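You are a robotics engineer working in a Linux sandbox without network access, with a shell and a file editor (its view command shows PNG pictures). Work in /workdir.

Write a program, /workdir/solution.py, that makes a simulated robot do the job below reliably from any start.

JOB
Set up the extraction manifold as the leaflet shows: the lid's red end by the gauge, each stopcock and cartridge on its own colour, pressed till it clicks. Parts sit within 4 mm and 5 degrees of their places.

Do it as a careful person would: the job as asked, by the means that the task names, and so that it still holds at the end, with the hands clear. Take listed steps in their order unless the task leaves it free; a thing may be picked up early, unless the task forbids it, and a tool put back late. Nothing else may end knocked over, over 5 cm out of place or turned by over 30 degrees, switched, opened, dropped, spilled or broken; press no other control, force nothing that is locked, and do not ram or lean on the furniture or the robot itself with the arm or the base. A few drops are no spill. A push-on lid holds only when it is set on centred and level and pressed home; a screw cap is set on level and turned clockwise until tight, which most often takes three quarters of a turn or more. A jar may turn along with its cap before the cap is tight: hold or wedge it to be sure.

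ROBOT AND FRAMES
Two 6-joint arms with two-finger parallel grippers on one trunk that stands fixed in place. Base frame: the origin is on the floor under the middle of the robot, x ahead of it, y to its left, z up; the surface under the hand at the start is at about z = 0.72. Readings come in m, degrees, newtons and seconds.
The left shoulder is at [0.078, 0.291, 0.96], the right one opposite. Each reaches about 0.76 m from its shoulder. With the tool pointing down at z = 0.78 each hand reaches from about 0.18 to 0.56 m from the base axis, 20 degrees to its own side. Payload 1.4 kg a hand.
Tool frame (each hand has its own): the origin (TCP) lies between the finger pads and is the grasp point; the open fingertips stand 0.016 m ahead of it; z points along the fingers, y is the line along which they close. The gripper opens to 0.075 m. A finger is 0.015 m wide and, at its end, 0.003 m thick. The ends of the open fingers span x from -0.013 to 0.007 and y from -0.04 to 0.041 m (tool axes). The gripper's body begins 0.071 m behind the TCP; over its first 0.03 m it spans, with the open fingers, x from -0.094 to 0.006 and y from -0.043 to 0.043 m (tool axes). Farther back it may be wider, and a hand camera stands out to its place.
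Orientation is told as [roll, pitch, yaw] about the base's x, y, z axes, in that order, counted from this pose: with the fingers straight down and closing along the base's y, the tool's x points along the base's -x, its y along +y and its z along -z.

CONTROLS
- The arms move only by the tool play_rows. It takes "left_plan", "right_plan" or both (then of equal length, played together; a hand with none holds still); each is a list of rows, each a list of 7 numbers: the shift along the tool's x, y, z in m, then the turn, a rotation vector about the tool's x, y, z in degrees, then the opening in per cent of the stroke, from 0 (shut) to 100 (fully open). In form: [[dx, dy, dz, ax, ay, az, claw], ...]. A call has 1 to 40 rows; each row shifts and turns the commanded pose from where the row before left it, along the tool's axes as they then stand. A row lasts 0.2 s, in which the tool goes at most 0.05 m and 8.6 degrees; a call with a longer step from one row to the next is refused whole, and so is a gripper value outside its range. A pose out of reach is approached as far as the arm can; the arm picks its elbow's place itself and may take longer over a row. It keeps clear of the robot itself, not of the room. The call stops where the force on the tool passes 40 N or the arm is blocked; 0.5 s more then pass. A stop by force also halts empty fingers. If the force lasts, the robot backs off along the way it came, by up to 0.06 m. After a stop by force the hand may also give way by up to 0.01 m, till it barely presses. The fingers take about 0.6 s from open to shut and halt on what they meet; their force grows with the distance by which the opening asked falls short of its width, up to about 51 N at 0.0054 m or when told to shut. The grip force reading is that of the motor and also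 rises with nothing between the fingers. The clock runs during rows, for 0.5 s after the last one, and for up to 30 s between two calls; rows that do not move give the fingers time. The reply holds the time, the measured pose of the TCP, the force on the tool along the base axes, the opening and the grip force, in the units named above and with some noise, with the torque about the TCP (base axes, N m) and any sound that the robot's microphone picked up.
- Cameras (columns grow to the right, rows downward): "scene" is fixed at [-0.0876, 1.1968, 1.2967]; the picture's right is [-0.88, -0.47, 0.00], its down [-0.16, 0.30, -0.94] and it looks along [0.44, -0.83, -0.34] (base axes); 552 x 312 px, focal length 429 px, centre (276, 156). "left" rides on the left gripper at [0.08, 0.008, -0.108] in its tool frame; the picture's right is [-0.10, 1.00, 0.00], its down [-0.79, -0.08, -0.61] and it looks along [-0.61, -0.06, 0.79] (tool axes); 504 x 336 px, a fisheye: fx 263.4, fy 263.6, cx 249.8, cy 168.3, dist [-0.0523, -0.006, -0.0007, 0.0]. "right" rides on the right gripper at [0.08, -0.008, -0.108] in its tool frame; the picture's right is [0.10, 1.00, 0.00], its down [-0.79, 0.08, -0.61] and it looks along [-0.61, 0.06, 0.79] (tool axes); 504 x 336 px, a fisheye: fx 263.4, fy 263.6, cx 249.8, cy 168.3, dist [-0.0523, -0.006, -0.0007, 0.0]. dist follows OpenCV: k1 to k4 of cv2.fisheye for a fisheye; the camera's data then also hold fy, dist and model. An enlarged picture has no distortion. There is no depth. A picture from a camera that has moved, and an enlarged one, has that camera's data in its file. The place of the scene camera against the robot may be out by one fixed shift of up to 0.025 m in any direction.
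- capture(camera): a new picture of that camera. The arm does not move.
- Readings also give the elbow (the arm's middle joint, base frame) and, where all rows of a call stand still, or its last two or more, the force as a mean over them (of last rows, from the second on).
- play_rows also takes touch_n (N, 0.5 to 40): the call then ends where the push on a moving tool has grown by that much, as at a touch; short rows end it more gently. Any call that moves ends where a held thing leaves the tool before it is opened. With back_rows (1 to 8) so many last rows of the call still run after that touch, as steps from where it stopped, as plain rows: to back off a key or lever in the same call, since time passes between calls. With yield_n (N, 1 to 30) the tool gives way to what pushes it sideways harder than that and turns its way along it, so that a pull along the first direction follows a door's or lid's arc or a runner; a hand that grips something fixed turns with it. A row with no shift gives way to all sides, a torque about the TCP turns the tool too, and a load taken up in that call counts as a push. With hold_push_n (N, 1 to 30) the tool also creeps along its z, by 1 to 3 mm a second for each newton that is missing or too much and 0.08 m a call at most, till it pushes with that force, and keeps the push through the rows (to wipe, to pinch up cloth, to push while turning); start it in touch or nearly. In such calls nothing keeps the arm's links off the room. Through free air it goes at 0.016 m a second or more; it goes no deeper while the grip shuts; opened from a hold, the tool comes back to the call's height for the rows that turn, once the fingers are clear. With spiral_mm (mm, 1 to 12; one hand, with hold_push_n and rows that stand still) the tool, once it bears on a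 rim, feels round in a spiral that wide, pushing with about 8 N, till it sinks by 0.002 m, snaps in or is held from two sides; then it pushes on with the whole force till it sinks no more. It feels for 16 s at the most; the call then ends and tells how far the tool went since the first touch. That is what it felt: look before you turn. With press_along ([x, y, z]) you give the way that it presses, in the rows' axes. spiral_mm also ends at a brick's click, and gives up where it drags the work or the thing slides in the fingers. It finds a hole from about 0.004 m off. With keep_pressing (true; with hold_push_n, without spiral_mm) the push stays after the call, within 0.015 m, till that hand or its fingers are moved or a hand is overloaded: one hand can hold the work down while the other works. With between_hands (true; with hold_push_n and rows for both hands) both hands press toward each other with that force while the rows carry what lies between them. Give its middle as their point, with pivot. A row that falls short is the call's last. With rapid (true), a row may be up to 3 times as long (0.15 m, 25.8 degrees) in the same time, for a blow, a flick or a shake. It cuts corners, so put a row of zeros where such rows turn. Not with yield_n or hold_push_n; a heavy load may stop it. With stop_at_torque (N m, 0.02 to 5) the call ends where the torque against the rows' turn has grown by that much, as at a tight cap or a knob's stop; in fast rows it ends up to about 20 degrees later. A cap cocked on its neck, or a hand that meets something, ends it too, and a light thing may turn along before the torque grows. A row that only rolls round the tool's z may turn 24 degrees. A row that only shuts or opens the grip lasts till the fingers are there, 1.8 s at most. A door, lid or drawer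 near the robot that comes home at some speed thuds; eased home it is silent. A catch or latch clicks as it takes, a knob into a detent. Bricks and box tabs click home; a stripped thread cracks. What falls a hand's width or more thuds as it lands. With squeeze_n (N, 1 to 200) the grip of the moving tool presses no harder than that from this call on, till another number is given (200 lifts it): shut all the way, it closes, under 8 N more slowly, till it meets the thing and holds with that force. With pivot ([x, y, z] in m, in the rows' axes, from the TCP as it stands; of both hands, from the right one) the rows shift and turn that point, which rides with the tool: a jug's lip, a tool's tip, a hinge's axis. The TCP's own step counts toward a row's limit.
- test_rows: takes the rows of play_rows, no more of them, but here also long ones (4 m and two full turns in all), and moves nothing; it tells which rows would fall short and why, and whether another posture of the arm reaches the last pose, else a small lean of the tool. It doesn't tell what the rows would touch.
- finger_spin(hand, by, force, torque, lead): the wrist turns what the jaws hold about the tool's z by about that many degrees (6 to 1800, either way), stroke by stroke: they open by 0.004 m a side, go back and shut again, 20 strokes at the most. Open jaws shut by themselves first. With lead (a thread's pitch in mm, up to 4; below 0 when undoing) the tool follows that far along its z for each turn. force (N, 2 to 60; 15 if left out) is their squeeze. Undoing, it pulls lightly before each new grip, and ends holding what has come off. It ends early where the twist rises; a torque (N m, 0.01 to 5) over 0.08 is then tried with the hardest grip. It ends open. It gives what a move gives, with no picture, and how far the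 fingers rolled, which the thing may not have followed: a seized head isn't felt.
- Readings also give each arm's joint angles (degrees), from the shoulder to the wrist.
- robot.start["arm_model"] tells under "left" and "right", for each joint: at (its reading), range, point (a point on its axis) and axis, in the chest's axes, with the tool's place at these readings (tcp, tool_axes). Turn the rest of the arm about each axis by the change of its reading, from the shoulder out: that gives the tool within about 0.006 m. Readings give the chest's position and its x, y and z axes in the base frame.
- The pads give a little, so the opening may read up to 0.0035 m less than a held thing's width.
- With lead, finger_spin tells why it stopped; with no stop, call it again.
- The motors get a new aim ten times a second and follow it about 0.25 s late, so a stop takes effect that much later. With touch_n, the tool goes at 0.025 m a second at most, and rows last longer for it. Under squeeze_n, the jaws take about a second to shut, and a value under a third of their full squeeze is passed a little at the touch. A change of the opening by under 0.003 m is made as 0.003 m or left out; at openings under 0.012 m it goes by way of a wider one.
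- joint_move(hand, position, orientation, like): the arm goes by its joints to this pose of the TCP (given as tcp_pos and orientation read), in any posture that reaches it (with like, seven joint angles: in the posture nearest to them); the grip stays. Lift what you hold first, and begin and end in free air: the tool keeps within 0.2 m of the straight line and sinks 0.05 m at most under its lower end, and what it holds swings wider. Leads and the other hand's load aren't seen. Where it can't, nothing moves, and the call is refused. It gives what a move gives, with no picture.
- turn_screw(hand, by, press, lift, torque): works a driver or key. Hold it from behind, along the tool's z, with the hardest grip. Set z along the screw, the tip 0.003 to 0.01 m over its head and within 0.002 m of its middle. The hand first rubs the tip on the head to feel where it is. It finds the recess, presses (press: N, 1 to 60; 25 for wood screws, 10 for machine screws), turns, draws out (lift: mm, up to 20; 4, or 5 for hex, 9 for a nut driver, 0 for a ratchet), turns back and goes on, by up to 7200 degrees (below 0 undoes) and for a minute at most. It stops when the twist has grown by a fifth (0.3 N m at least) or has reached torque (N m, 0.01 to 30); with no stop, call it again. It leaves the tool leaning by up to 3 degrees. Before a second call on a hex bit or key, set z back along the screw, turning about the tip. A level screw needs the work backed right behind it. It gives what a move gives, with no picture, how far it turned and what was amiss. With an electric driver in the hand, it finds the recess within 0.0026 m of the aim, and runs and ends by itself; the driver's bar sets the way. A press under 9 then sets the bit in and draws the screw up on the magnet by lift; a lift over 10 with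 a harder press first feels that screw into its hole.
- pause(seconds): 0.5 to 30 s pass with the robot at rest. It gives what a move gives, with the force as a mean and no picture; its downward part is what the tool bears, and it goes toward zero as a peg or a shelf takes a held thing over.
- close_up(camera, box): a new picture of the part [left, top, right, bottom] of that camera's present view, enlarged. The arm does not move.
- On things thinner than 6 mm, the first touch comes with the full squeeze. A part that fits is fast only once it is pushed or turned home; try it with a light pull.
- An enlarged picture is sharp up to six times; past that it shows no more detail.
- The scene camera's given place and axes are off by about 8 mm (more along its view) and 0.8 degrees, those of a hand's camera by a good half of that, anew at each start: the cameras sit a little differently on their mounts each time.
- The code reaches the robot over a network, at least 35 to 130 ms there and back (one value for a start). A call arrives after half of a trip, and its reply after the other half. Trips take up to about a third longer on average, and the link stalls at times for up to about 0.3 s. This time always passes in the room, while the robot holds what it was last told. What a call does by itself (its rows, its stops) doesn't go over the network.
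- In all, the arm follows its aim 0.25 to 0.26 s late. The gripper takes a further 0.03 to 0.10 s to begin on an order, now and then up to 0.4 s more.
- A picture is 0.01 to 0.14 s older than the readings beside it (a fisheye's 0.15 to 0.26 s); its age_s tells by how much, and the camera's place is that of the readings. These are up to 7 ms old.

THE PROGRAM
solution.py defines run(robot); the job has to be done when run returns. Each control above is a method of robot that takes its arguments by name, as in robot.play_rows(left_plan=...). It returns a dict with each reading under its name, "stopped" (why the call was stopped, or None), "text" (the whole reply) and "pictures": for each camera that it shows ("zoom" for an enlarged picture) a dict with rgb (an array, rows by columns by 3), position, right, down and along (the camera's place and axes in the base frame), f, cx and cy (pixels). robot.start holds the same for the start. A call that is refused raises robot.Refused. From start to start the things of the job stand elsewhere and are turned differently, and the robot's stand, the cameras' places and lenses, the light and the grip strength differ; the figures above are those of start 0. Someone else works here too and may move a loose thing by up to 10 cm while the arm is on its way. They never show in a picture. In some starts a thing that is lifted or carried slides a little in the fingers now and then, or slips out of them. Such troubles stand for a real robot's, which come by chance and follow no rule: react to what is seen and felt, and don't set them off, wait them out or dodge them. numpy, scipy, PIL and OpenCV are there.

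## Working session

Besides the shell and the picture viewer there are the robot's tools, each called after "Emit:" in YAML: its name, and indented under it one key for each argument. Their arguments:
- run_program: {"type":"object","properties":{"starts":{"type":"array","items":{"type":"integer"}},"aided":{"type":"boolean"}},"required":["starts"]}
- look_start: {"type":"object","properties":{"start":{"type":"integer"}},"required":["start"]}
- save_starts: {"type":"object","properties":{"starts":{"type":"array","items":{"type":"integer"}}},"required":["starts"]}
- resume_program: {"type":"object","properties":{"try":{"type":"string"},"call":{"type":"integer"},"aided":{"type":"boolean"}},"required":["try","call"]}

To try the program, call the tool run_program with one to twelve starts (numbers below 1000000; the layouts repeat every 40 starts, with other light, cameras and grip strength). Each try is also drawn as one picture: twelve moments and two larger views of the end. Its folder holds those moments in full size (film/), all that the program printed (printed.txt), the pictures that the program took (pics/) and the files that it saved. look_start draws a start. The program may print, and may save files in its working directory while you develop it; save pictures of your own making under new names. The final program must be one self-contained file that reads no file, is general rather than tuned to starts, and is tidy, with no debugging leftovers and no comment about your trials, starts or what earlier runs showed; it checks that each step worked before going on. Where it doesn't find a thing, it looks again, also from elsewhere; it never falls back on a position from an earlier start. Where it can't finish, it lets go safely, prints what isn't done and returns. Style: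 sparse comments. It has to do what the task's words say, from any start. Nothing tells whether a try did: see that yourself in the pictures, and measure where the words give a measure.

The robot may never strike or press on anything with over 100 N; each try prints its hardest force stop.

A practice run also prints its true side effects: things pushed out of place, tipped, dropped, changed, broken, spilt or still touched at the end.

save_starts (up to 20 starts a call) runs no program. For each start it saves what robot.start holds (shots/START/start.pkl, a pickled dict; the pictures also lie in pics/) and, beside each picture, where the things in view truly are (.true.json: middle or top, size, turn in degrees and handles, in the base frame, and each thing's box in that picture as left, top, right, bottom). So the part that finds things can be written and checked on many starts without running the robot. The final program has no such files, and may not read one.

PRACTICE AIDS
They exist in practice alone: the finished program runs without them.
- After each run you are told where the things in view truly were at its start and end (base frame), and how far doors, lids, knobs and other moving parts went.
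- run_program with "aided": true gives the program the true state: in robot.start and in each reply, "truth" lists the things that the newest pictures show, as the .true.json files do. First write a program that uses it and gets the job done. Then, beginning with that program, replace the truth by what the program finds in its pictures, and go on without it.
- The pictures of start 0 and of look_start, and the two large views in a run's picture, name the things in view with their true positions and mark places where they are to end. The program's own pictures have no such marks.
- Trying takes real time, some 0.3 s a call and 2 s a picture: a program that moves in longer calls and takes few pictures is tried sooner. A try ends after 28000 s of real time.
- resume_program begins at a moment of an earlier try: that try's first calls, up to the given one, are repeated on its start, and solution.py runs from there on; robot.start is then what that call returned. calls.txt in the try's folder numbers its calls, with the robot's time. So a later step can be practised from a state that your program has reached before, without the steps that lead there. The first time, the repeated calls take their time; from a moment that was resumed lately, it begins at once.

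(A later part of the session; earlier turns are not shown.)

```bash
cd /workdir && cat src/72_eyes.py src/75_hands.py src/80_job.py src/90_dev.py
```

```text
# ---------------------------------------------------------------- moving the arms, and looking again

GOOD = {"tank": 0.3, "carrier": 0.5, "lid": 0.5, "vial": 0.35, "stopcock": 0.42, "cartridge": 0.42}
LOOKOUTS = np.array([(x, y, TABLE) for x in (0.35, 0.57) for y in (-0.46, -0.22, 0.02, 0.26, 0.5)])


class Missing(Failed):
    def __init__(self, thing):
        super().__init__(f"the {thing.kind} is not where it was")
        thing.lost = True


def resting(thing):
    return on_bench(thing) if thing.kind not in LYING else upright(thing) if thing.axis[2] > 0.7 else lying(thing)


def rolls(thing):
    """The thing at each turn about its axis that looks different."""
    return [replace(thing, pose=thing.pose @ spin) for spin in SPINS[::6 if thing.kind == "stopcock" else TURNS]]


class Eyes(Bench):
    def travel(self, arm, goal, gap=None):
        """Takes the arm through free air to these joint angles."""
        other, load = self.other(arm), load_of(arm)
        widest = max(arm.gap, gap or 0)
        straight = arm_spheres(arm, np.linspace(arm.q, goal, 12), widest, load)
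        if not other.held and span(other.q, PARKED) > 0.03 and Space(arm_solids(other)).clearance(*straight, 0.03).min() < 0.025:
            self.park(other)
        path = []
        for q in clear_path(arm, goal, self.space(arm.held, arm=arm), widest, load):
            if not path or span(path[-1], q) > 0:
                path += arm.joint_path(q, path[-1] if path else None, 0.8) + [q]
        note("travel", arm.side, len(path), goal / DEG)
        aims, before = arm.aims_for(path + [goal]), arm.motor
        rows = arm.rows(aims[:len(aims) // 2])
        if gap:
            arm.set_gap(gap)
        if play({arm: rows + arm.rows(aims[len(aims) // 2:])}):
            raise Failed("the arm was stopped on its way")
        if not arm.weight:
            arm.learn((arm.motor - before) * arm.way > 0.5 * DEG)
        note("arrived", (arm.q - goal) / DEG)

    def park(self, arm):
        self.travel(arm, PARKED)

    def watch(self, arms, point, worth):
        """Takes one of these empty hands to the worthiest place from which its camera sees the point."""
        choices = []
        for arm in arms:
            other, camera = self.other(arm), arm.tool @ arm.mount
            q, eyes = vantages(arm, point)
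            if unit(apply(inv(camera), point)) @ (0, -0.3, 0.95) > 0.95:
                q, eyes = np.r_[q, [arm.q]], np.r_[eyes, [camera[:3, 3]]]
            score = worth(eyes - point) - 0.3 * span(q, arm.q) + 0.15 * (span(q, arm.q) == 0)
            centres, radii = arm_spheres(other, other.q[None], other.gap)
            order = np.argsort(-score)
            order = order[in_sight(eyes[order], point, centres[0], radii + 0.006)][:200]
            if len(order):
                spheres = arm_spheres(arm, q[order], STROKE)
                free = (self.space(other.held, arm=arm).clearance(*spheres, 0.04) > 0.035) & (headroom(*spheres) > 0.12)
                choices += [(score[k], arm, q[k]) for k in order[free][:1]]
        if not choices:
            return None
        score, arm, q = max(choices, key=lambda choice: choice[0])
        note("watch", arm.side, score)
        if span(q, arm.q) > 0:
            self.travel(arm, q, STROKE)
        return arm

    def refit(self, thing, views, prior, reach, label):
        """The best fit of the thing, whatever its turn about its axis."""
        found = max((fit(g, views, self.others(thing), prior, reach) for g in rolls(thing)), key=lambda f: f.quality)
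        note_fit(label, [thing], [found], views, self.others(thing))
        return found

    def spot(self, arm, thing):
        """Checks a resting thing's pose from where the hand is."""
        views = [self.zoom(arm, thing.corners, 0.012)]
        for reach in 0.003, 0.008:
            found = self.refit(thing, views, resting(thing), reach, "spot")
            if found.quality > GOOD[thing.kind]:
                thing.pose = found.thing.pose
                return
        raise Missing(thing)

    def search(self, thing):
        """Looks for a lost thing: where it last was, then all over the bench."""
        last = thing.centre * (1, 1, 0) + TABLE * EZ
        for point in [last, *sorted(LOOKOUTS, key=lambda p: norm(p - last))]:
            views = []
            for angle in np.array([0, 120, 240]) * DEG:
                aside = heading(angle + math.atan2(point[1], point[0]))
                arm = self.watch(self.arms, point + 0.05 * aside, lambda way: -norm(way - 0.1 * aside - 0.3 * EZ) * 6)
                if arm:
                    views.append(self.picture(arm))
            half = 0.15 + EXTENT[thing.kind][0] / 2
            found = views and self.recognise(thing, Overhead(views, (point[:2] - half, point[:2] + half)))
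            note_fit("search", [thing], [found or Fit(thing, 0, 0, np.eye(6))], views, self.others(thing))
            if found and found.quality > GOOD[thing.kind]:
                thing.pose, thing.depth, thing.lost = found.thing.pose, found.thing.depth, False
                return
        raise Failed(f"the {thing.kind} is nowhere to be seen")

    def recognise(self, thing, overhead):
        others = self.others(thing)
        if thing.kind in SIGNS:
            return find_big(thing.kind, overhead, [t for t in others if t.kind in SIGNS])
        fits = find_lying([thing.kind], thing.colour, overhead, others)
        fits += find_standing(thing.kind, thing.colour, overhead, self.the(thing.kind + " rack"), others)
        return max((f for f in fits if all(norm(t.centre - f.thing.centre) > 0.01 for t in others)), key=lambda f: f.quality, default=None)
# ---------------------------------------------------------------- picking and putting

SQUEEZE = {"carrier": 200, "lid": 200, "vial": 200, "stopcock": 200, "cartridge": 200}
WEIGHT = {"carrier": 2.8, "lid": 4.2}


def in_hand(arm, loose=1.0):
    """A held thing lies midway between the pads, and may have slid or swung along them."""
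    prior = spread_matrix((0.003 * loose, 0.0005, 0.003 * loose), (0.02, 0.08 * loose, 0.02), arm.tool[:3, :3])
    if arm.held.kind == "stopcock":
        spin = np.outer(*[np.r_[0, 0, 0, arm.held.axis]] * 2)
        prior = (np.eye(6) - spin) @ prior @ (np.eye(6) - spin) + spin / 0.2 ** 2
    lever = np.eye(6)
    lever[:3, 3:] = -skew(arm.tool[:3, 3] + 0.008 * arm.tool[:3, 2] - arm.held.centre)
    return lever.T @ prior @ lever


def nearly_known(thing):
    return spread_matrix((0.002, 0.002, 0.001), (0.004, 0.004, 0.01))


class Hands(Eyes):
    def check_hold(self, arm):
        thing = arm.held
        views = [self.zoom(arm, thing.corners, 0.008)]
        for reach in 0.003, 0.008:
            found = self.refit(thing, views, in_hand(arm), reach, "hold")
            if found.quality > GOOD[thing.kind]:
                arm.hold(thing, found.thing.pose)
                return

    def pick(self, thing, plan):
        """Takes the thing by the grip that plan() gives once it has been seen from close by."""
        seen_by = None
        for _ in range(4):
            leg = plan()
            if not leg:
                raise Failed(f"no grip for the {thing.kind}")
            arm, goal = leg.arm, thing.pose @ leg.grasp
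            note("leg", arm.side, leg.cost, tilt_of(leg.grasp) / DEG, 1000 * leg.grasp[:3, 3], leg.grasp[2, 1], leg.width, leg.station.pose[:3, 3])
            gaps = opening(thing.kind, leg.width, thing.axis[2] > 0.7) + np.arange(0, 0.011, 0.002)
            room = self.space(thing).clearance(*arm_spheres(arm, np.tile(arm.ik(goal)[0], (len(gaps), 1)), gaps))
            gap = gaps[np.minimum(room, (gaps - gaps[0]) / 2 + 0.001).argmax()]
            heights = np.array([0.05, 0.04, 0.03, 0.02] if thing.kind in LYING else [0.07, 0.05, 0.035, 0.02])
            above, slack = reachable(arm, shifted(goal, heights[:, None] * EZ))
            hover = above[np.argmax(slack > -2 * DEG)]
            fresh = seen_by is arm and span(arm.q, hover) < 0.1
            if not fresh or span(arm.q, hover) > 0.02:
                self.travel(arm, hover, gap + 0.008)
            if fresh:
                break
            self.spot(arm, thing)
            seen_by = arm
        else:
            raise Failed(f"no steady grip for the {thing.kind}")
        arm.set_gap(gap)
        ready, pads = shifted(goal, 0.02 * EZ), (0, 0, 0.01)
        arm.glide(ready)
        arm.settle(ready, pads, 0.0015)
        arm.glide(goal, 0.006)
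        arm.settle(goal, pads, 0.0015, 2)
        arm.grip(0, 6, squeeze_n=SQUEEZE[thing.kind])
        note("shut", arm.gap, arm.reply[arm.side + "_gripper_force"], 1000 * apply(inv(goal), arm.tool[:3, 3]))
        place = arm.tool @ inv(leg.hold)
        slid = np.outer(arm.tool[:3, 1], arm.tool[:3, 1])
        arm.width, arm.weight = leg.width, WEIGHT.get(thing.kind, 0.0)
        arm.hold(thing, shifted(place, (np.eye(3) - slid) @ (goal[:3, 3] - arm.tool[:3, 3])))
        arm.glide(shifted(goal, (thing.depth + 0.018) * EZ), 0.006)
        note_weight(arm)
        self.check_hold(arm)
        return leg

    def best_seat(self, arm, stations):
        """The station, turned if it may be, that suits the grip best."""
        thing, options = arm.held, []
        space = self.space(thing)
        for station in stations:
            spins = SPINS if thing.kind in LYING and station.free_turn else SPINS[:1]
            costs = visit_costs(arm, thing.kind, Grips(arm.grasp[None], np.array([arm.width]), 0, 0, spins), station, space)[0]
            options.append((costs.min() + station.cost, replace(station, local=station.local @ spins[costs.argmin()])))
        cost, station = min(options, key=lambda option: option[0])
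        note("seat", cost, yaw_of(station.local) / DEG, station.drop)
        if not np.isfinite(cost):
            raise Failed(f"the {thing.kind} can't be put there with this grip")
        return station

    def sight(self, arm, station, helper):
        """Measures the held thing and what it goes into in the same pictures."""
        thing, host = arm.held, station.host
        points = np.r_[thing.corners, [apply(station.pose, station.depth * EZ)]]
        views = [self.zoom(a, points, 0.012) for a in (helper, arm) if a]
        fits = fit_all([thing, host], [in_hand(arm), nearly_known(host)], views, self.others(thing, host), 0.003, 0.005)
        note_fit("sight", [thing, host], fits, views, self.others(thing, host))
        if fits[0].quality > 0.3:
            arm.hold(thing, fits[0].thing.pose)
        if fits[1].quality > 0.3:
            host.pose = fits[1].thing.pose

    def put(self, arm, stations):
        thing = arm.held
        station = self.best_seat(arm, stations)
        self.travel(arm, arm.ik(arm.tool_for(station, station.lift))[0])
        helper = None
        if station.host:
            mouth = apply(station.pose, station.depth * EZ)
            own = unit(((arm.tool @ arm.mount)[:3, 3] - mouth) * (1, 1, 0))
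            helper = self.watch([self.other(arm)], mouth + 0.015 * EZ, lambda way: abs(cross(unit(way), own)[:, 2]) - 1.5 * norm(way) - 2 * abs(unit(way)[:, 2] - 0.55))
            self.sight(arm, station, helper)
        self.insert(arm, station, helper)
        self.release(arm, station)

    def insert(self, arm, station, helper):
        thing = arm.held

        def miss():
            return thing.at() - station.pose[:3, 3]

        for attempt in range(4):
            ready = station.depth + 0.005
            arm.glide(arm.tool_for(station, ready), 0.005)
            arm.settle(arm.tool_for(station, ready), arm.tip, 0.0007)
            if station.depth:
                self.sight(arm, station, helper)
                note("miss", 1000 * miss(), rotvec(thing.pose[:3, :3] @ station.pose[:3, :3].T) / DEG)
                arm.settle(arm.tool_for(station, ready), arm.tip, 0.0007)
            arm.glide(arm.tool_for(station, max(station.depth - 0.007, -0.002)), 0.003, free=False)
            note("entered", attempt, 1000 * (miss() - station.depth * EZ), arm.force)
            if not station.depth or miss()[2] < station.depth - 0.003:
                break
            self.sight(arm, station, helper)
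            note("blocked", 1000 * (miss() - station.depth * EZ))
        else:
            raise Failed(f"the {thing.kind} did not go in")
        if station.depth > 0.012:
            arm.glide(arm.tool_for(station, 0.004), 0.006, free=False)
            note("down", 1000 * miss(), arm.force)
        if not station.drop:
            for force in (0, 6, 12, 18, 24, 30) if station.clicks else (0, 4):
                arm.press(arm.tool_for(station, -0.001), -force * EZ, arm.tip, 3)
                note("press", force, 1000 * miss(), arm.force)
                if "snap" in arm.reply["text"]:
                    break
            arm.weight = 0.0
            arm.press(arm.tool_for(station, 0), 0 * EZ, arm.tip, 3)
            note("eased", 1000 * miss(), arm.force)

    def release(self, arm, station):
        thing = arm.held
        gap = opening(thing.kind, arm.width, station.upright) + 0.002
        arm.held, arm.weight = None, 0.0
        thing.pose, thing.depth = shifted(station.pose, -station.drop * EZ), station.depth + station.drop
        arm.grip(gap, 4)
        arm.glide(shifted(arm.tool, max(station.lift, 0.03) * EZ), 0.008, free=False)
        found = self.refit(thing, [self.zoom(arm, thing.corners, 0.015)], resting(thing), 0.003, "after")
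        if found.quality > GOOD[thing.kind] and thing.kind not in LYING:
            thing.pose = found.thing.pose

    def recover(self):
        """After a mishap: hands that have lost their load open and rise."""
        for arm in self.arms:
            if arm.held and arm.gap < arm.width - 0.005 or arm.held and "left the tool" in arm.reply["text"]:
                arm.held.lost, arm.held, arm.weight = True, None, 0.0
                arm.grip(0.04, 4)
# ---------------------------------------------------------------- the job

FLOOR = 0.009


class Job(Hands):
    def move(self, thing, goals, relays):
        for _ in range(7):
            try:
                if thing.lost:
                    self.search(thing)
                leg = self.pick(thing, lambda: route(thing, goals, relays, self.arms, self.space(thing)))
                self.put(leg.arm, goals if leg.station in goals else [leg.station])
                if leg.station in goals:
                    note_checkpoint(self, thing.kind)
                    return
            except (Dropped, Missing) as trouble:
                note("TROUBLE", trouble, thing.centre)
                self.recover()
        raise Failed("too many tries")

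    def spots(self, thing):
        return free_spots(thing, self.space(thing), 36)

    def put_carrier(self):
        tank, carrier = self.the("tank"), self.the("carrier")
        goals = [Station(tank, flat(0, 0, FLOOR + drop, yaw), 0.118 - FLOOR - drop, 100 * drop, drop=drop)
                 for drop in (0, 0.01, 0.02, 0.03) for yaw in (0, math.pi)]
        self.move(carrier, goals, lambda: self.spots(carrier))

    def put_vials(self, count=6):
        carrier = self.the("carrier")
        goals = [Station(carrier, flat(x, 0, 0.004, 0), 0.063) for x in row(0.035)]
        for vial, goal in list(zip([t for t in self.things if t.kind == "vial"], goals))[:count]:
            note("== vial")
            self.move(vial, [goal], lambda: self.spots(vial))

    def put_lid(self):
        tank, lid = self.the("tank"), self.the("lid")
        rim = [Station(tank, flat(x, 0, 0.118, yaw * DEG), 0, 0.5) for x in (-0.05, 0, 0.05) for yaw in range(0, 360, 15) if 25 < yaw % 180 < 155]
        self.move(lid, [Station(tank, flat(0, 0, 0.109, 0), 0.009)], lambda: rim + self.spots(lid))

    def put_part(self, kind, colour):
        note("==", kind, colour)
        part, rack = self.the(kind, colour), self.the(kind + " rack")
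        if kind == "stopcock":
            goal = Station(self.the("lid"), flat(row(0.035)[colour], 0, 0.023, 0), 0.009, free_turn=False, clicks=True)
        else:
            goal = Station(self.the("stopcock", colour), flat(0, 0, 0.032, 0), 0.009, clicks=True)

        def relays():
            holes = [Station(rack, flat(x, 0, SEAT[kind], -yaw_of(rack.pose)), SUNK[kind], 1) for x in row(0.04)]
            return [h for h in holes if all(norm(t.at() - h.pose[:3, 3]) > 0.012 for t in self.others(part))] + self.spots(part)
        self.move(part, [goal], relays)
import pickle, time, traceback, glob, sys
np.set_printoptions(precision=2, suppress=True, linewidth=200)
DEV = dict(n=0, t=0.0, keys=None, calls=0, aims=None, log=None, last=[])


def note(*a):
    line = " ".join([f"[{DEV['t']:.0f}]"] + [f"{x:.4g}" if isinstance(x, (float, np.floating)) else str(x) for x in a])
    DEV['last'] = DEV['last'][-1:] + [line]
    print(line, file=DEV['log'] or sys.stdout, flush=True)


def note_aims(arm, aims):
    DEV['aims'] = dict(aim0=arm.aim, motor0=arm.motor, aims=np.array(aims), who=sys._getframe(2).f_code.co_name)


def note_reply(r, plans):
    DEV['t'] = r['time_s']
    if DEV['keys'] is None:
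        DEV['keys'] = {l.split(':')[0] for l in r['text'].splitlines()} | {s + '_mean force' for s in SIDES}
    for l in r['text'].splitlines():
        if l.split(':')[0] not in DEV['keys']:
            note("SAYS", l)
    with open("moves.pkl", "ab") as f:
        for arm in plans:
            pickle.dump(dict(DEV['aims'] or {}, t=DEV['t'], side=arm.side, aim=arm.aim, motor=arm.motor, way=arm.way, weight=arm.weight, force=arm.force,
                             lead=arm.lead(arm.motor, arm.way), held=arm.held and arm.held.kind, stopped=r['stopped']), f)
    DEV['aims'] = None


def note_weight(arm):
    J = arm.jacobian(arm.motor)[2] / STIFFNESS
    miss = arm.aim - arm.motor - arm.lead(arm.motor, arm.way)
    note("weight", arm.weight + J @ miss / (J @ J), miss / DEG, arm.force)


def overlay(view, things, others, im=None):
    im = view.rgb.copy()
    things = things if isinstance(things, list) else [things]
    for thing in things:
        o = Outline(thing, view, others + [t for t in things if t is not thing], 0.002)
        if len(o.k):
            for p, s in zip(o.pixels, o.misses(thing.pose, 0, 2 + 0.00015 * o.scale)[1]):
                cv2.circle(im, np.round(p * 8).astype(int), 7, (0, 255, 255) if s > 0.3 else (255, 0, 255), -1, cv2.LINE_AA, 3)
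    return im


def note_shifts(shifts):
    DEV['shifts'] = shifts.copy()


def note_fit(label, things, fits, views, others):
    DEV['n'] += 1
    n = DEV['n']
    shifts = DEV['shifts'] if label == "sight" else np.zeros((len(views), 2))
    for thing, found in zip(things, fits):
        new = found.thing
        note(f"fit{n}", label, thing.kind, f"q{found.quality:.2f} n{found.count}", 1000 * (new.centre - thing.centre),
             rotvec(new.pose[:3, :3] @ thing.pose[:3, :3].T) / DEG, "sd", 1000 * np.sqrt(np.diag(found.cov)[:3]),
             *(["shift", shifts[0] / views[0].lens.f[0] * 1000] if len(views) == 2 and thing is things[0] else []))
    data = []
    for i, v in enumerate(views):
        v.lens.centre = v.lens.centre + shifts[i]
        cv2.imwrite(f"f{n:03d}_{label}{i}.jpg", overlay(v, [f.thing for f in fits], others)[..., ::-1], [1, 85])
        v.lens.centre = v.lens.centre - shifts[i]
        data.append(dict(png=cv2.imencode(".png", v.rgb, [16, 1])[1], lens=vars(v.lens).copy(), side=v.arm.side, motor=v.motor, way=v.way, gap=v.gap, other_arm=v.other_arm,
                         q=v.q, tool=v.tool, pose=v.pose, mount=v.arm.mount, cast=v.arm.cast, base=v.arm.base, offset=v.arm.offset))
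    with open("fits.pkl", "ab") as f:
        pickle.dump(dict(n=n, label=label, thing=[vars(t) for t in things], found=[f.thing.pose for f in fits], q=[f.quality for f in fits],
                         views=data, others=[vars(t) for t in others]), f)


class Counted:
    def __init__(self, robot):
        self.robot, self.start, self.Refused = robot, robot.start, robot.Refused

    def __getattr__(self, name):
        def call(**k):
            DEV['calls'] += 1
            r = getattr(self.robot, name)(**k)
            DEV['stamp'] = r.get('time_s', DEV.get('stamp'))
            return r
        return call


def note_checkpoint(job, label):
    r = job.robot.pause(seconds=0.5)
    for a in job.arms:
        a.read(r)
    state = dict(things=[vars(t) for t in job.things], posts=[astuple(p) for p in job.posts], time=r['time_s'], calls=DEV['calls'],
                 arms=[{k: vars(v) if k == 'lens' else job.things.index(v) if k == 'held' and v else v for k, v in vars(a).items() if k not in ('robot', 'reply')} for a in job.arms],
                 extra={k: v for k, v in vars(job).items() if k not in ('things', 'posts', 'arms', 'robot')})
    pickle.dump(state, open(f"cp_{r['time_s']:.1f}.pkl", "wb"))
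    note("CHECKPOINT", label, "call", DEV['calls'])


def restore(robot):
    s = sorted(glob.glob(f"/workdir/runs/*_start{start_number()}*/cp_{robot.start['time_s']:.1f}.pkl"))[-1]
    state = pickle.load(open(s, "rb"))
    job = Job.__new__(Job)
    job.__dict__.update(state['extra'])
    job.robot, job.things, job.posts, job.arms = robot, [Thing(**t) for t in state['things']], [Solids(*p) for p in state['posts']], []
    for d in state['arms']:
        a = Arm.__new__(Arm)
        a.__dict__.update(d, robot=robot, lens=Lens.__new__(Lens), held=None if d['held'] is None else job.things[d['held']])
        a.lens.__dict__.update(d['lens'])
        a.read(robot.start)
        job.arms.append(a)
    DEV['calls'] = state['calls']
    return job


def start_number():
    import re
    return int(re.search(r"start(\d+)", os.getcwd()).group(1))


def dev_run(robot, steps):
    DEV['log'] = open("log.txt", "w")
    robot = Counted(robot)
    try:
        if robot.start['time_s'] > 1:
            job = restore(robot)
        else:
            job = Job(robot)
            job.survey()
            note("things", len(job.things))
            note_checkpoint(job, "survey")
        steps(job)
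    except Exception as e:
        traceback.print_exc(file=DEV['log'])
        print("EXC", repr(e), "after", DEV['last'][-1][:100])
    note("cpu", time.process_time())
```

```bash
cd /workdir && cat build.py dev.py mock.py exp/a.py t47.py; ls runs shots; nproc; free -g
```

```text
import sys,glob,re
files=sorted(glob.glob('/workdir/src/[0-8]*.py'))
src='\n\n'.join(open(f).read().rstrip('\n')+'\n' for f in files)
if sys.argv[1]=='final':
    src=re.sub(r'(?m)^\s*note(_\w+)?\(.*\)\n','',src)
else:
    src+='\n\n'+open('/workdir/src/90_dev.py').read()+'\n\n'+open(f'/workdir/exp/{sys.argv[1]}.py').read()
compile(src,'solution.py','exec'); open('/workdir/solution.py','w').write(src); print(len(src.splitlines()),'lines')
import sys,glob,pickle,types,time,json
import numpy as np
np.set_printoptions(precision=3,suppress=True,linewidth=200)
def load(files=None):
    src=''.join(open(f).read()+'\n\n' for f in files or sorted(glob.glob('/workdir/src/[0-9]*.py')))
    open('/tmp/sol_dev.py','w').write(src)
    sys.path.insert(0,'/tmp'); import sol_dev; return sol_dev
S=load(); globals().update({k:v for k,v in vars(S).items() if not k.startswith('__')})
from mont import mont
def survey(s,run='009'):
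    log,start=pickle.load(open(f'/workdir/runs/{run}_start{s}/survey.pkl','rb'))
    robot=types.SimpleNamespace(start=start)
    A={sd:Arm(robot,sd) for sd in SIDES}
    V=[View(start['pictures'][sd],A[sd]) for sd in SIDES]
    for l in log:
        a=A[l['side']]; a.motor,a.way,a.gap=l['motor'],l['way'],l['gap']; V.append(View(l['pic'],a))
    return A,V
def show(ims,name,cols=2,scale=1.0): mont([np.ascontiguousarray(i[...,::-1]) if i.ndim==3 else cv2.cvtColor(i,cv2.COLOR_GRAY2BGR) for i in ims],f'/workdir/v/{name}.png',cols,scale)
def calibrated(s,run='009',extra=None):
    A,V=survey(s,run)
    Z=[]
    if extra:
        for l in pickle.load(open(f'/workdir/runs/{extra}_start{s}/log.pkl','rb')):
            a=A[l['side']]; a.read(l['r']); a.way=np.sign(l['qc']-a.motor)*0.7
            Z+=[View(z,a) for z in l['zooms']]; 
            V.append(View(l['pic'],a)); V[-1].zooms=Z[len(Z)-len(l['zooms']):]
    pts=calibrate(list(A.values()),V)
    for v in V:
        for z in getattr(v,'zooms',[]): z.place(v.q-v.motor-v.arm.wind(v.motor,v.way))
    for a in A.values(): a.cast=bench_cast([v for v in V if v.arm is a])
    return (A,V,pts,Z) if extra else (A,V,pts)
def draw(view,things,others=(),scale=1,crop=None,reach=.002):
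    im=cv2.resize(view.rgb,None,fx=scale,fy=scale,interpolation=cv2.INTER_CUBIC); allp=[]
    m=cv2.resize(view.mask,None,fx=scale,fy=scale,interpolation=cv2.INTER_NEAREST); cv2.drawContours(im,cv2.findContours(m,1,1)[0],-1,(0,120,255),1)
    for t in things:
        o=Outline(t,view,[x for x in list(others)+list(things) if x is not t],reach)
        if not len(o.k): continue
        miss,sc,P=o.misses(t.pose,0,2+.00015*o.scale); allp.append(o.pixels)
        for p,s in zip(o.pixels,sc):
            cv2.circle(im,np.round(((p+.5)*scale-.5)*8).astype(int),6,(0,255,255) if s>.3 else (255,0,255),-1,cv2.LINE_AA,3)
    if crop:
        if not allp: return None
        p=np.concatenate(allp)*scale; c=(p.min(0)+p.max(0))/2
        im=cv2.getRectSubPix(im,(crop,crop),tuple(np.round(c)))
    return im
def ortho(v,T,w,h,res):
    X,Y=np.meshgrid(np.arange(-w,w,res),np.arange(h,-h,-res)); return sample(v.rgb,v.project(apply(T,np.stack([X,Y,0*X],-1))))
def bench(s,fresh=False):
    import os
    f=f'/tmp/bench{s}.pkl'
    A,V=survey(s); B=Bench.__new__(Bench); B.robot=None; B.arms=list(A.values()); B.things=[]; B.posts=[]
    if fresh or not os.path.exists(f):
        B.interpret(V); pickle.dump(([(t.kind,t.pose,t.colour,t.depth) for t in B.things],B.posts,[(a.offset,a.mount,a.base,a.cast) for a in B.arms]),open(f,'wb'))
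    th,B.posts,ar=pickle.load(open(f,'rb')); B.things=[Thing(*t) for t in th]
    for a,x in zip(B.arms,ar): a.offset,a.mount,a.base,a.cast=x
    for v in V: v.place()
    B.views=V
    return B
def fits(run):
    out={}
    with open(f'/workdir/runs/{run}/fits.pkl','rb') as f:
        while True:
            try: d=pickle.load(f)
            except EOFError: return out
            out[d['n']]=d
def case(d):
    V=[]
    for w in d['views']:
        v=View.__new__(View); v.rgb=cv2.imdecode(w['png'],1); v.lens=Lens.__new__(Lens); v.lens.__dict__.update(w['lens'])
        a=v.arm=Arm.__new__(Arm); a.__dict__.update({k:w[k] for k in('side','mount','cast','base','offset')})
        v.__dict__.update({k:w[k] for k in('motor','way','gap','q','tool','pose')}); v.eye=v.pose[:3,3]; v.other_arm=w.get('other_arm',(np.zeros((0,3)),np.zeros(0))); V.append(v)
    mk=lambda t:Thing(**{k:x for k,x in t.items() if k in Thing.__dataclass_fields__})
    th=d['thing']
    return ([mk(t) for t in th] if isinstance(th,list) else mk(th)),V,[mk(t) for t in d['others']]
# kinematic stand-in for the robot: checks logic and planning only
from dev import *
import sol_dev as M
class Robot:
    def __init__(s,job):
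        s.job=job; s.T={a.side:a.aim_pose.copy() for a in job.arms}; s.t=0; s.pics=0; s.calls=0; s.gap={k:.075 for k in SIDES}; s.width=None
    def reply(s):
        r={'stopped':None,'text':'click','time_s':s.t}
        for a in s.job.arms:
            q,_=ik(a.side,s.T[a.side]); q=q-a.lead(q,a.way); k=a.side
            r[k+'_joint angles']=np.insert(q,2,0)/DEG; r[k+'_tcp_pos']=fk(k,q)[:3,3]; r[k+'_finger_gap']=s.gap[k]; r[k+'_ft_force']=np.zeros(3); r[k+'_gripper_force']=0; r[k+'_ft_torque']=np.zeros(3)
        return r
    def play_rows(s,left_plan=None,right_plan=None,**k):
        for side,p in(('left',left_plan),('right',right_plan)):
            if p:
                assert len(p)<=40
                for r in p:
                    assert norm(r[:3])<=.05 and norm(r[3:6])<=8.6
                    s.T[side]=s.T[side]@pose(rot(np.array(r[3:6])*DEG),r[:3])
                s.gap[side]=p[-1][6]*.00075 or s.width; n=len(p)
        s.t+=.2*n+.5; s.calls+=1; return s.reply()
def job_for(s,quiet=True):
    B=bench(s); J=Job.__new__(Job); J.__dict__.update(B.__dict__)
    for a,q in zip(J.arms,(SURVEY[-1],SURVEY[0])): a.motor=q.copy(); a.resync(); a.gap=.075
    R=J.robot=Robot(J)
    for a in J.arms: a.robot=R
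    def zoom(arm,*a): R.pics+=1; return types.SimpleNamespace(lens=types.SimpleNamespace(centre=0))
    J.zoom=zoom
    M.fit_all=lambda things,*a,**k: [Fit(replace(t),.8,100,np.eye(6)) for t in things]; M.note_fit=M.note_checkpoint=lambda *a:None
    M.note_reply=lambda r,p:M.DEV.update(t=r['time_s']); M.note_weight=lambda a:None
    orig=route
    def rt(*a,**k):
        leg=orig(*a,**k)
        if leg: R.width=leg.width
        return leg
    M.route=rt
    if quiet: M.note=lambda *a:None
    return J
if __name__=='__main__':
    J=job_for(int(sys.argv[1]),False)
    J.put_carrier(); J.put_vials(1); J.put_lid(); J.put_part('stopcock',3); J.put_part('cartridge',3); print(J.robot.pics,J.robot.calls,time.process_time())
def run(robot):
    s = start_number()
    def steps(job):
        if s in (0, 2):
            job.put_carrier()
            job.put_vials(2)
        job.put_lid()
        for c in (3, 4, 5):
            part = job.the("stopcock", c)
            if part.axis[2] > 0.7:
                job.put_part("stopcock", c)
                job.put_part("cartridge", c)
    dev_run(robot, steps)
from mock import *
for s in range(12):
    J=job_for(s); out=[]
    M.note=lambda *a: out.append(f"{a[1][0]}{a[2]:.1f} t{a[3]:.0f} l{np.arcsin(a[5])/DEG:.0f} z{a[7][2]:.3f}") if a[0]=='leg' else None
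    for f in (J.put_carrier,J.put_lid):
        try: f()
        except Failed as e: out.append(str(e))
        out.append('|')
        for a in J.arms: a.held=None
    print(s,' ; '.join(out[i] for i in range(len(out)) if i+1>=len(out) or out[i][4:]!=out[i+1][4:]))
runs:
002_start1
003_start0
004_start0
005_start0
005_start1
005_start2
005_start3
006_start0
006_start1
006_start2
006_start3
007_start2
009_start0
009_start1
009_start10
009_start11
009_start2
009_start3
009_start4
009_start5
009_start6
009_start7
009_start8
009_start9
010_start0
010_start2
010_start6
010_start7
011_start0
011_start10
011_start2
011_start7
012_start0
012_start10
012_start3
012_start4
012_start7

shots:
0
1
10
11
12
13
14
15
16
17
18
19
2
3
4
40
48
5
6
7
8
9
2
               total        used        free      shared  buff/cache   available
Mem:               3           0           3           0           0           3
Swap:              0           0           0
```

```bash
cd /workdir && ls runs/011_start0 | head -80 && cat runs/011_start0/log.txt | cut -c1-190 | head -150
```

```text
calls.txt
cp_126.9.pkl
cp_171.2.pkl
cp_52.6.pkl
f001_spot0.jpg
f002_hold0.jpg
f003_sight0.jpg
f003_sight1.jpg
f004_sight0.jpg
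f004_sight1.jpg
f005_sight0.jpg
f005_sight1.jpg
f006_sight0.jpg
f006_sight1.jpg
f007_after0.jpg
f008_spot0.jpg
f009_hold0.jpg
f010_sight0.jpg
f010_sight1.jpg
f011_sight0.jpg
f011_sight1.jpg
f012_after0.jpg
f013_spot0.jpg
f014_hold0.jpg
f015_sight0.jpg
f015_sight1.jpg
f016_sight0.jpg
f016_sight1.jpg
f017_sight0.jpg
f017_sight1.jpg
f018_sight0.jpg
f018_sight1.jpg
f019_sight0.jpg
f019_sight1.jpg
f020_sight0.jpg
f020_sight1.jpg
f021_sight0.jpg
f021_sight1.jpg
f022_sight0.jpg
f022_sight1.jpg
f023_sight0.jpg
f023_sight1.jpg
film
film.png
fits.pkl
log.txt
moves.pkl
pics
printed.txt
solution.py
[40] things 24
[40] CHECKPOINT survey call 33
[40] leg left 1.134 20 [-5.41  0.   71.92] 0 0.032 [0.52 0.14 0.73]
[40] travel left 15 [ -4.11  48.09  63.61  65.45 109.59  77.99]
[57] arrived [ 0.27  0.32 -0.17 -0.4  -0.15 -0.17]
[57] fit1 spot carrier q0.79 n236 [-0.97  0.84 -0.37] [ 0.01 -0.06  0.1 ] sd [0.15 0.51 0.58]
[57] leg left 0.9439 20 [-5.41  0.   71.92] 0 0.032 [0.52 0.14 0.73]
[62] settle 2 [-0.59  0.56  0.55] [-0.16 -0.36  0.52 -0.36 -0.23 -0.14]
[63] settle 0 [-0.85  0.62  0.51] [-0.06 -0.26  0.37 -0.13  0.05  0.04]
[65] shut 0.0318 51 [-0.76  0.51 -0.02]
[67] weight 2.113 [ 0.07  0.21  0.24 -0.04  0.02 -0.08] [-0.84  0.49 -5.09]
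[67] fit2 hold carrier q0.78 n218 [-0.31 -1.24 -0.89] [ 0.01 -0.29 -0.59] sd [0.12 0.4  0.27]
[67] seat 0.3037 0 0
[67] travel right 30 [-50. -22. 112.  75.  90.   0.]
[74] arrived [ 0.13 -0.17 -0.06  0.17 -0.16 -0.09]
[74] travel left 25 [19.33 43.42 57.1  61.95 96.71 19.61]
[80] arrived [-0.01  0.02 -0.64  0.34 -0.11 -0.07]
[80] watch right -0.02329
[80] travel right 36 [ 27.56  18.6   92.73  29.98  63.13 -97.62]
[88] arrived [ 0.23 -0.23  0.42 -0.31  0.04  0.16]
[88] fit3 sight carrier q0.80 n1068 [-0.13  0.12  0.06] [0.15 0.04 0.13] sd [0.27 0.11 0.24] shift [-5.58  3.42]
[88] fit3 sight tank q0.41 n149 [-0.33  1.1  -2.62] [-0.07  0.03  0.05] sd [0.38 0.29 0.56]
[94] settle 2 [0.56 0.14 0.34] [-0.07 -0.24  0.36 -0.36 -0.04  0.1 ]
[94] fit4 sight carrier q0.78 n1087 [-0.31 -0.07 -0.43] [ 0.11  0.47 -0.07] sd [0.26 0.11 0.24] shift [2.07 5.9 ]
[94] fit4 sight tank q0.45 n205 [ 0.41 -0.08 -1.12] [ 0.26  0.07 -0.03] sd [0.34 0.16 0.3 ]
[94] miss [ -0.37  -0.02 115.03] [-0.3   0.19  0.11]
[99] settle 2 [ 0.26 -0.03 -0.31] [-0.05  0.08 -0.07 -0.01 -0.13 -0.12]
[100] entered 0 [ 4.37 -0.65  0.61] [ 8.54 -3.08  0.54]
[100] fit5 sight carrier q0.75 n1105 [ 0.22 -0.04 -0.01] [ 0.03 -0.13 -0.04] sd [0.26 0.11 0.24] shift [5.99 3.58]
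[100] fit5 sight tank q0.42 n198 [ 1.   -0.35  0.67] [ 0.03  0.09 -0.04] sd [0.41 0.16 0.28]
[100] blocked [ 3.74 -0.35 -0.07]
[106] settle 2 [ 1.86 -0.55  2.2 ] [ 0.01 -0.09 -0.27 -0.05  0.04 -0.01]
[106] fit6 sight carrier q0.73 n1092 [-0.2  -0.07 -0.26] [ 0.15  0.2  -0.06] sd [0.26 0.11 0.25] shift [7.73 3.14]
[106] fit6 sight tank q0.41 n198 [-0.06 -0.33 -0.17] [ 0.04 -0.01  0.19] sd [0.4  0.16 0.29]
[106] miss [  1.6   -0.23 116.11] [ 0.01 -0.19 -0.25]
[108] settle 1 [-0.22 -0.62 -0.18] [ 0.04 -0.14  0.29 -0.25 -0.13 -0.19]
[110] entered 1 [ 1.2  -0.59 -4.76] [ 1.67 -0.49  0.24]
[114] down [ 0.91 -0.97  8.01] [ 0.43 -0.11  0.46]
[116] press 0 [ 1.31 -0.44  2.96] [ 0.49 -0.01  0.43]
[117] press 4 [ 0.   -0.24  0.67] [ 1.45 -0.34  5.6 ]
[119] eased [ 0.75 -0.21  1.23] [-8.02  3.08  0.62]
[126] fit7 after carrier q0.88 n443 [ 0.69 -0.45  2.42] [-0.07 -0.04  0.46] sd [0.36 0.07 0.52]
[126] CHECKPOINT carrier call 75
[126] == vial
[126] leg left 0.1836 -0 [ 0.84  2.03 93.  ] 0 0.016 [0.43 0.14 0.73]
[126] travel left 11 [  9.67  20.53 106.5   54.16  89.7   -1.53]
[130] arrived [ 0.21  0.08 -0.06  0.16  0.06  0.17]
[130] fit8 spot vial q0.61 n331 [0.66 0.12 0.34] [ 0.13  0.37 18.83] sd [0.46 0.16 0.95]
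[130] leg left 0.07734 -0 [ 1.34  1.75 93.  ] 0 0.016 [0.43 0.14 0.73]
[132] settle 0 [-0.15 -0.87  0.42] [ 0.07  0.12 -0.25  0.31 -0.14  0.1 ]
[134] settle 0 [-0.19  0.42  0.69] [-0.03 -0.08 -0.06  0.19  0.04 -0.1 ]
[136] shut 0.0146 51.1 [ 0.33  0.44 -0.61]
[138] weight -0.2937 [ 0.05  0.16 -0.07 -0.02 -0.19  0.07] [-0.77 -0.46 -2.84]
[138] fit9 hold vial q0.50 n272 [-0.61  0.26  1.37] [-0.65 -1.81  0.03] sd [0.3 0.1 0.6]
[138] seat 0.08806 142.5 0
[138] travel left 14 [18.85 44.63 60.97 77.49 88.9  35.17]
[142] arrived [-0.07 -0.02  0.07  0.03 -0.25  0.04]
[142] watch right 0.2172
[142] travel right 6 [  25.6    16.98  103.24   29.61   53.22 -113.87]
[144] arrived [ 0.11  0.13 -0.04  0.31  0.08  0.22]
[144] fit10 sight vial q0.54 n409 [-0.12  0.03 -0.12] [ 0.03  0.33 -0.04] sd [0.18 0.07 0.29] shift [-0.4 -2.9]
[144] fit10 sight carrier q0.92 n412 [-0.23  0.18 -1.15] [-0.08 -0.04 -0.23] sd [0.24 0.06 0.32]
[150] settle 2 [1.24 0.2  0.43] [-0.01  0.12 -0.33  0.1   0.11 -0.03]
[150] fit11 sight vial q0.50 n387 [0.04 0.04 0.31] [ 0.11 -0.34 -0.03] sd [0.17 0.07 0.3 ] shift [ 0.99 -2.9 ]
[150] fit11 sight carrier q0.89 n395 [ 0.23  0.37 -0.31] [0.04 0.15 0.25] sd [0.24 0.07 0.32]
[150] miss [ 1.39  0.33 68.81] [ 0.14 -0.63 -0.3 ]
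[154] settle 2 [-0.3  -0.33  0.33] [-0.03 -0.07  0.06 -0.01 -0.16 -0.17]
[156] entered 0 [ 0.49  0.42 -7.6 ] [ 0.08 -0.55  2.14]
[159] down [-0.67  2.03  4.38] [0.82 0.01 3.15]
[161] press 0 [-0.43  1.8   4.18] [ 4.16 -0.28  7.03]
[162] press 4 [-0.45  1.66  3.62] [ 4.67 -0.84 11.01]
[164] eased [-0.8   1.42  3.97] [1.61 0.49 7.19]
[170] fit12 after vial q0.33 n279 [-0.13  1.36  0.08] [-1.78  0.64 26.09] sd [0.66 0.36 0.99]
[170] CHECKPOINT vial call 104
[170] == vial
[170] leg left 0.254 15 [ 1.56  5.83 92.11] 0 0.016 [0.47 0.14 0.73]
[170] travel left 10 [  1.99   4.15 125.95  36.13  89.43  -1.62]
[174] arrived [-0.04 -0.03 -0.09  0.37  0.26  0.16]
[174] fit13 spot vial q0.71 n291 [-0.33  0.39  0.43] [ 0.13  0.36 29.24] sd [0.63 0.12 0.89]
[174] leg left 0.08176 15 [ 3.67  4.79 92.11] 0 0.016 [0.47 0.14 0.73]
[177] settle 1 [-1.    0.78 -0.6 ] [-0.08  0.1   0.02  0.15  0.14  0.12]
[179] settle 0 [-0.83  0.13  0.45] [-0.09 -0.18  0.09  0.15 -0.16 -0.17]
[181] shut 0.0147 50.6 [ 0.96  0.24 -0.5 ]
[184] weight 0.01343 [ 0.08 -0.04  0.23 -0.27 -0.22 -0.11] [-0.47  0.62 -3.42]
[184] fit14 hold vial q0.67 n237 [ 0.88 -0.12 -0.34] [-0.58 -1.79  0.07] sd [0.41 0.07 0.44]
[184] seat 0.02747 105 0
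[184] travel left 16 [20.96 36.77 73.   58.38 90.15 -0.27]
[188] arrived [ 0.07  0.09 -0.24  0.28 -0.08 -0.19]
[188] watch right 0.2706
[188] fit15 sight vial q0.56 n380 [-1.82  0.91  0.96] [0.49 1.11 0.05] sd [0.27 0.14 0.27] shift [-2.14 -5.52]
[188] fit15 sight carrier q0.75 n761 [ 1.82  0.76 -0.58] [-0.11 -0.27 -0.59] sd [0.38 0.07 0.35]
[194] settle 2 [-1.35  1.12 -2.14] [-0.07  0.    0.47 -0.24  0.    0.  ]
[194] fit16 sight vial q0.51 n360 [-0.25  0.16 -0.11] [0.35 0.4  0.  ] sd [0.3  0.15 0.28] shift [-1.18 -3.87]
[194] fit16 sight carrier q0.79 n622 [-0.21 -0.04  0.19] [ 0.05 -0.13 -0.15] sd [0.37 0.08 0.34]
[194] miss [-1.77  1.44 65.68] [0.38 0.74 0.22]
[197] settle 2 [-0.14  0.17 -0.2 ] [-0.08  0.07 -0.08  0.08 -0.14 -0.13]
[199] entered 0 [ 0.21 -0.01  2.52] [ 2.89 -1.04  9.72]
[199] fit17 sight vial q0.52 n351 [ 0.2  -0.13  0.1 ] [-0.23 -0.45 -0.02] sd [0.31 0.15 0.29] shift [-3.99 -6.29]
[199] fit17 sight carrier q0.79 n629 [-0.65 -0.48 -0.59] [ 0.05 -0.05 -0.08] sd [0.36 0.08 0.34]
[199] blocked [1.4  0.05 3.27]
[204] settle 2 [0.8  0.77 1.5 ] [-0.1  -0.03 -0.29  0.25  0.11  0.22]
[204] fit18 sight vial q0.54 n358 [ 0.25 -0.07 -0.12] [-0.04 -0.1  -0.02] sd [0.3  0.15 0.27] shift [-1.51 -5.45]
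[204] fit18 sight carrier q0.77 n634 [ 0.36 -0.14  0.92] [-0.06 -0.52  0.16] sd [0.36 0.08 0.34]
[204] miss [ 0.5   0.98 68.93] [0.04 0.34 0.16]
[208] settle 2 [-0.5  -0.3  -0.53] [ 0.01  0.11 -0.07  0.09 -0.09 -0.01]
[210] entered 1 [ 0.26 -0.06  2.58] [ 1.65 -0.35  8.42]
[210] fit19 sight vial q0.53 n356 [ 0.1  -0.07 -0.11] [-0.02  0.03  0.  ] sd [0.31 0.16 0.26] shift [-2.26 -4.07]
[210] fit19 sight carrier q0.77 n639 [-1.27  0.23 -0.73] [ 0.04 -0.04 -0.07] sd [0.32 0.08 0.33]
[210] blocked [ 1.58 -0.45  3.23]
[215] settle 2 [-0.55  0.27 -0.19] [-0.05 -0.04  0.11  0.01 -0.06  0.02]
[215] fit20 sight vial q0.50 n364 [-0.1   0.09 -0.11] [0.21 0.29 0.04] sd [0.29 0.15 0.28] shift [-2.25 -6.16]
[215] fit20 sight carrier q0.77 n635 [ 0.99 -0.38  0.61] [-0.03 -0.06 -0.01] sd [0.34 0.08 0.33]
[215] miss [-1.91  0.92 67.15] [0.2  0.44 0.1 ]
[217] settle 1 [ 0.11  0.34 -0.12] [ 0.01 -0.37  0.65 -0.56  0.14  0.18]
[219] entered 2 [ 0.99 -0.32  2.3 ] [ 0.27 -0.31  7.17]
[219] fit21 sight vial q0.54 n357 [ 0.15 -0.1   0.18] [-0.22 -0.46 -0.01] sd [0.3  0.15 0.25] shift [-2.11 -4.43]
[219] fit21 sight carrier q0.78 n632 [-1.07  0.43 -0.69] [-0.02  0.17  0.27] sd [0.32 0.08 0.32]
[219] blocked [ 2.66 -0.76  3.04]
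[224] settle 2 [0.61 0.75 1.56] [ 0.    0.   -0.36  0.35  0.21  0.02]
[224] fit22 sight vial q0.52 n364 [ 0.05 -0.   -0.15] [0.06 0.15 0.02] sd [0.32 0.15 0.27] shift [-0.37 -5.59]
[224] fit22 sight carrier q0.78 n633 [ 1.98 -0.09  0.79] [-0.01  0.01 -0.04] sd [0.37 0.08 0.33]
[224] miss [-1.44  0.85 68.61] [0.26 0.06 0.14]
[228] settle 2 [-1.37 -0.62 -0.1 ] [ 0.11  0.08 -0.13  0.29 -0.02  0.15]
[230] entered 3 [-0.34 -0.4   2.32] [ 2.68 -1.96  9.25]
[230] fit23 sight vial q0.53 n355 [-0.13  0.08  0.2 ] [-0.   -0.1  -0.02] sd [0.29 0.15 0.27] shift [-0.26 -4.31]
[230] fit23 sight carrier q0.78 n635 [-0.48  0.73 -1.03] [ 0.04  0.53 -0.07] sd [0.35 0.08 0.33]
[230] blocked [ 0.36 -1.14  3.06]
Traceback (most recent call last):
  File "solution.py", line 2114, in dev_run
    steps(job)
    ~~~~~^^^^^
  File "solution.py", line 2126, in steps
    job.put_vials(2)
    ~~~~~~~~~~~~~^^^
  File "solution.py", line 1966, in put_vials
    self.move(vial, [goal], lambda: self.spots(vial))
    ~~~~~~~~~^^^^^^^^^^^^^^^^^^^^^^^^^^^^^^^^^^^^^^^^
  File "solution.py", line 1943, in move
    self.put(leg.arm, goals if leg.station in goals else [leg.station])
    ~~~~~~~~^^^^^^^^^^^^^^^^^^^^^^^^^^^^^^^^^^^^^^^^^^^^^^^^^^^^^^^^^^^
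  File "solution.py", line 1874, in put
    self.insert(arm, station, helper)
    ~~~~~~~~~~~^^^^^^^^^^^^^^^^^^^^^^
  File "solution.py", line 1898, in insert
    raise Failed(f"the {thing.kind} did not go in")
<run_path>.Failed: the vial did not go in
[230] cpu 17.2
```

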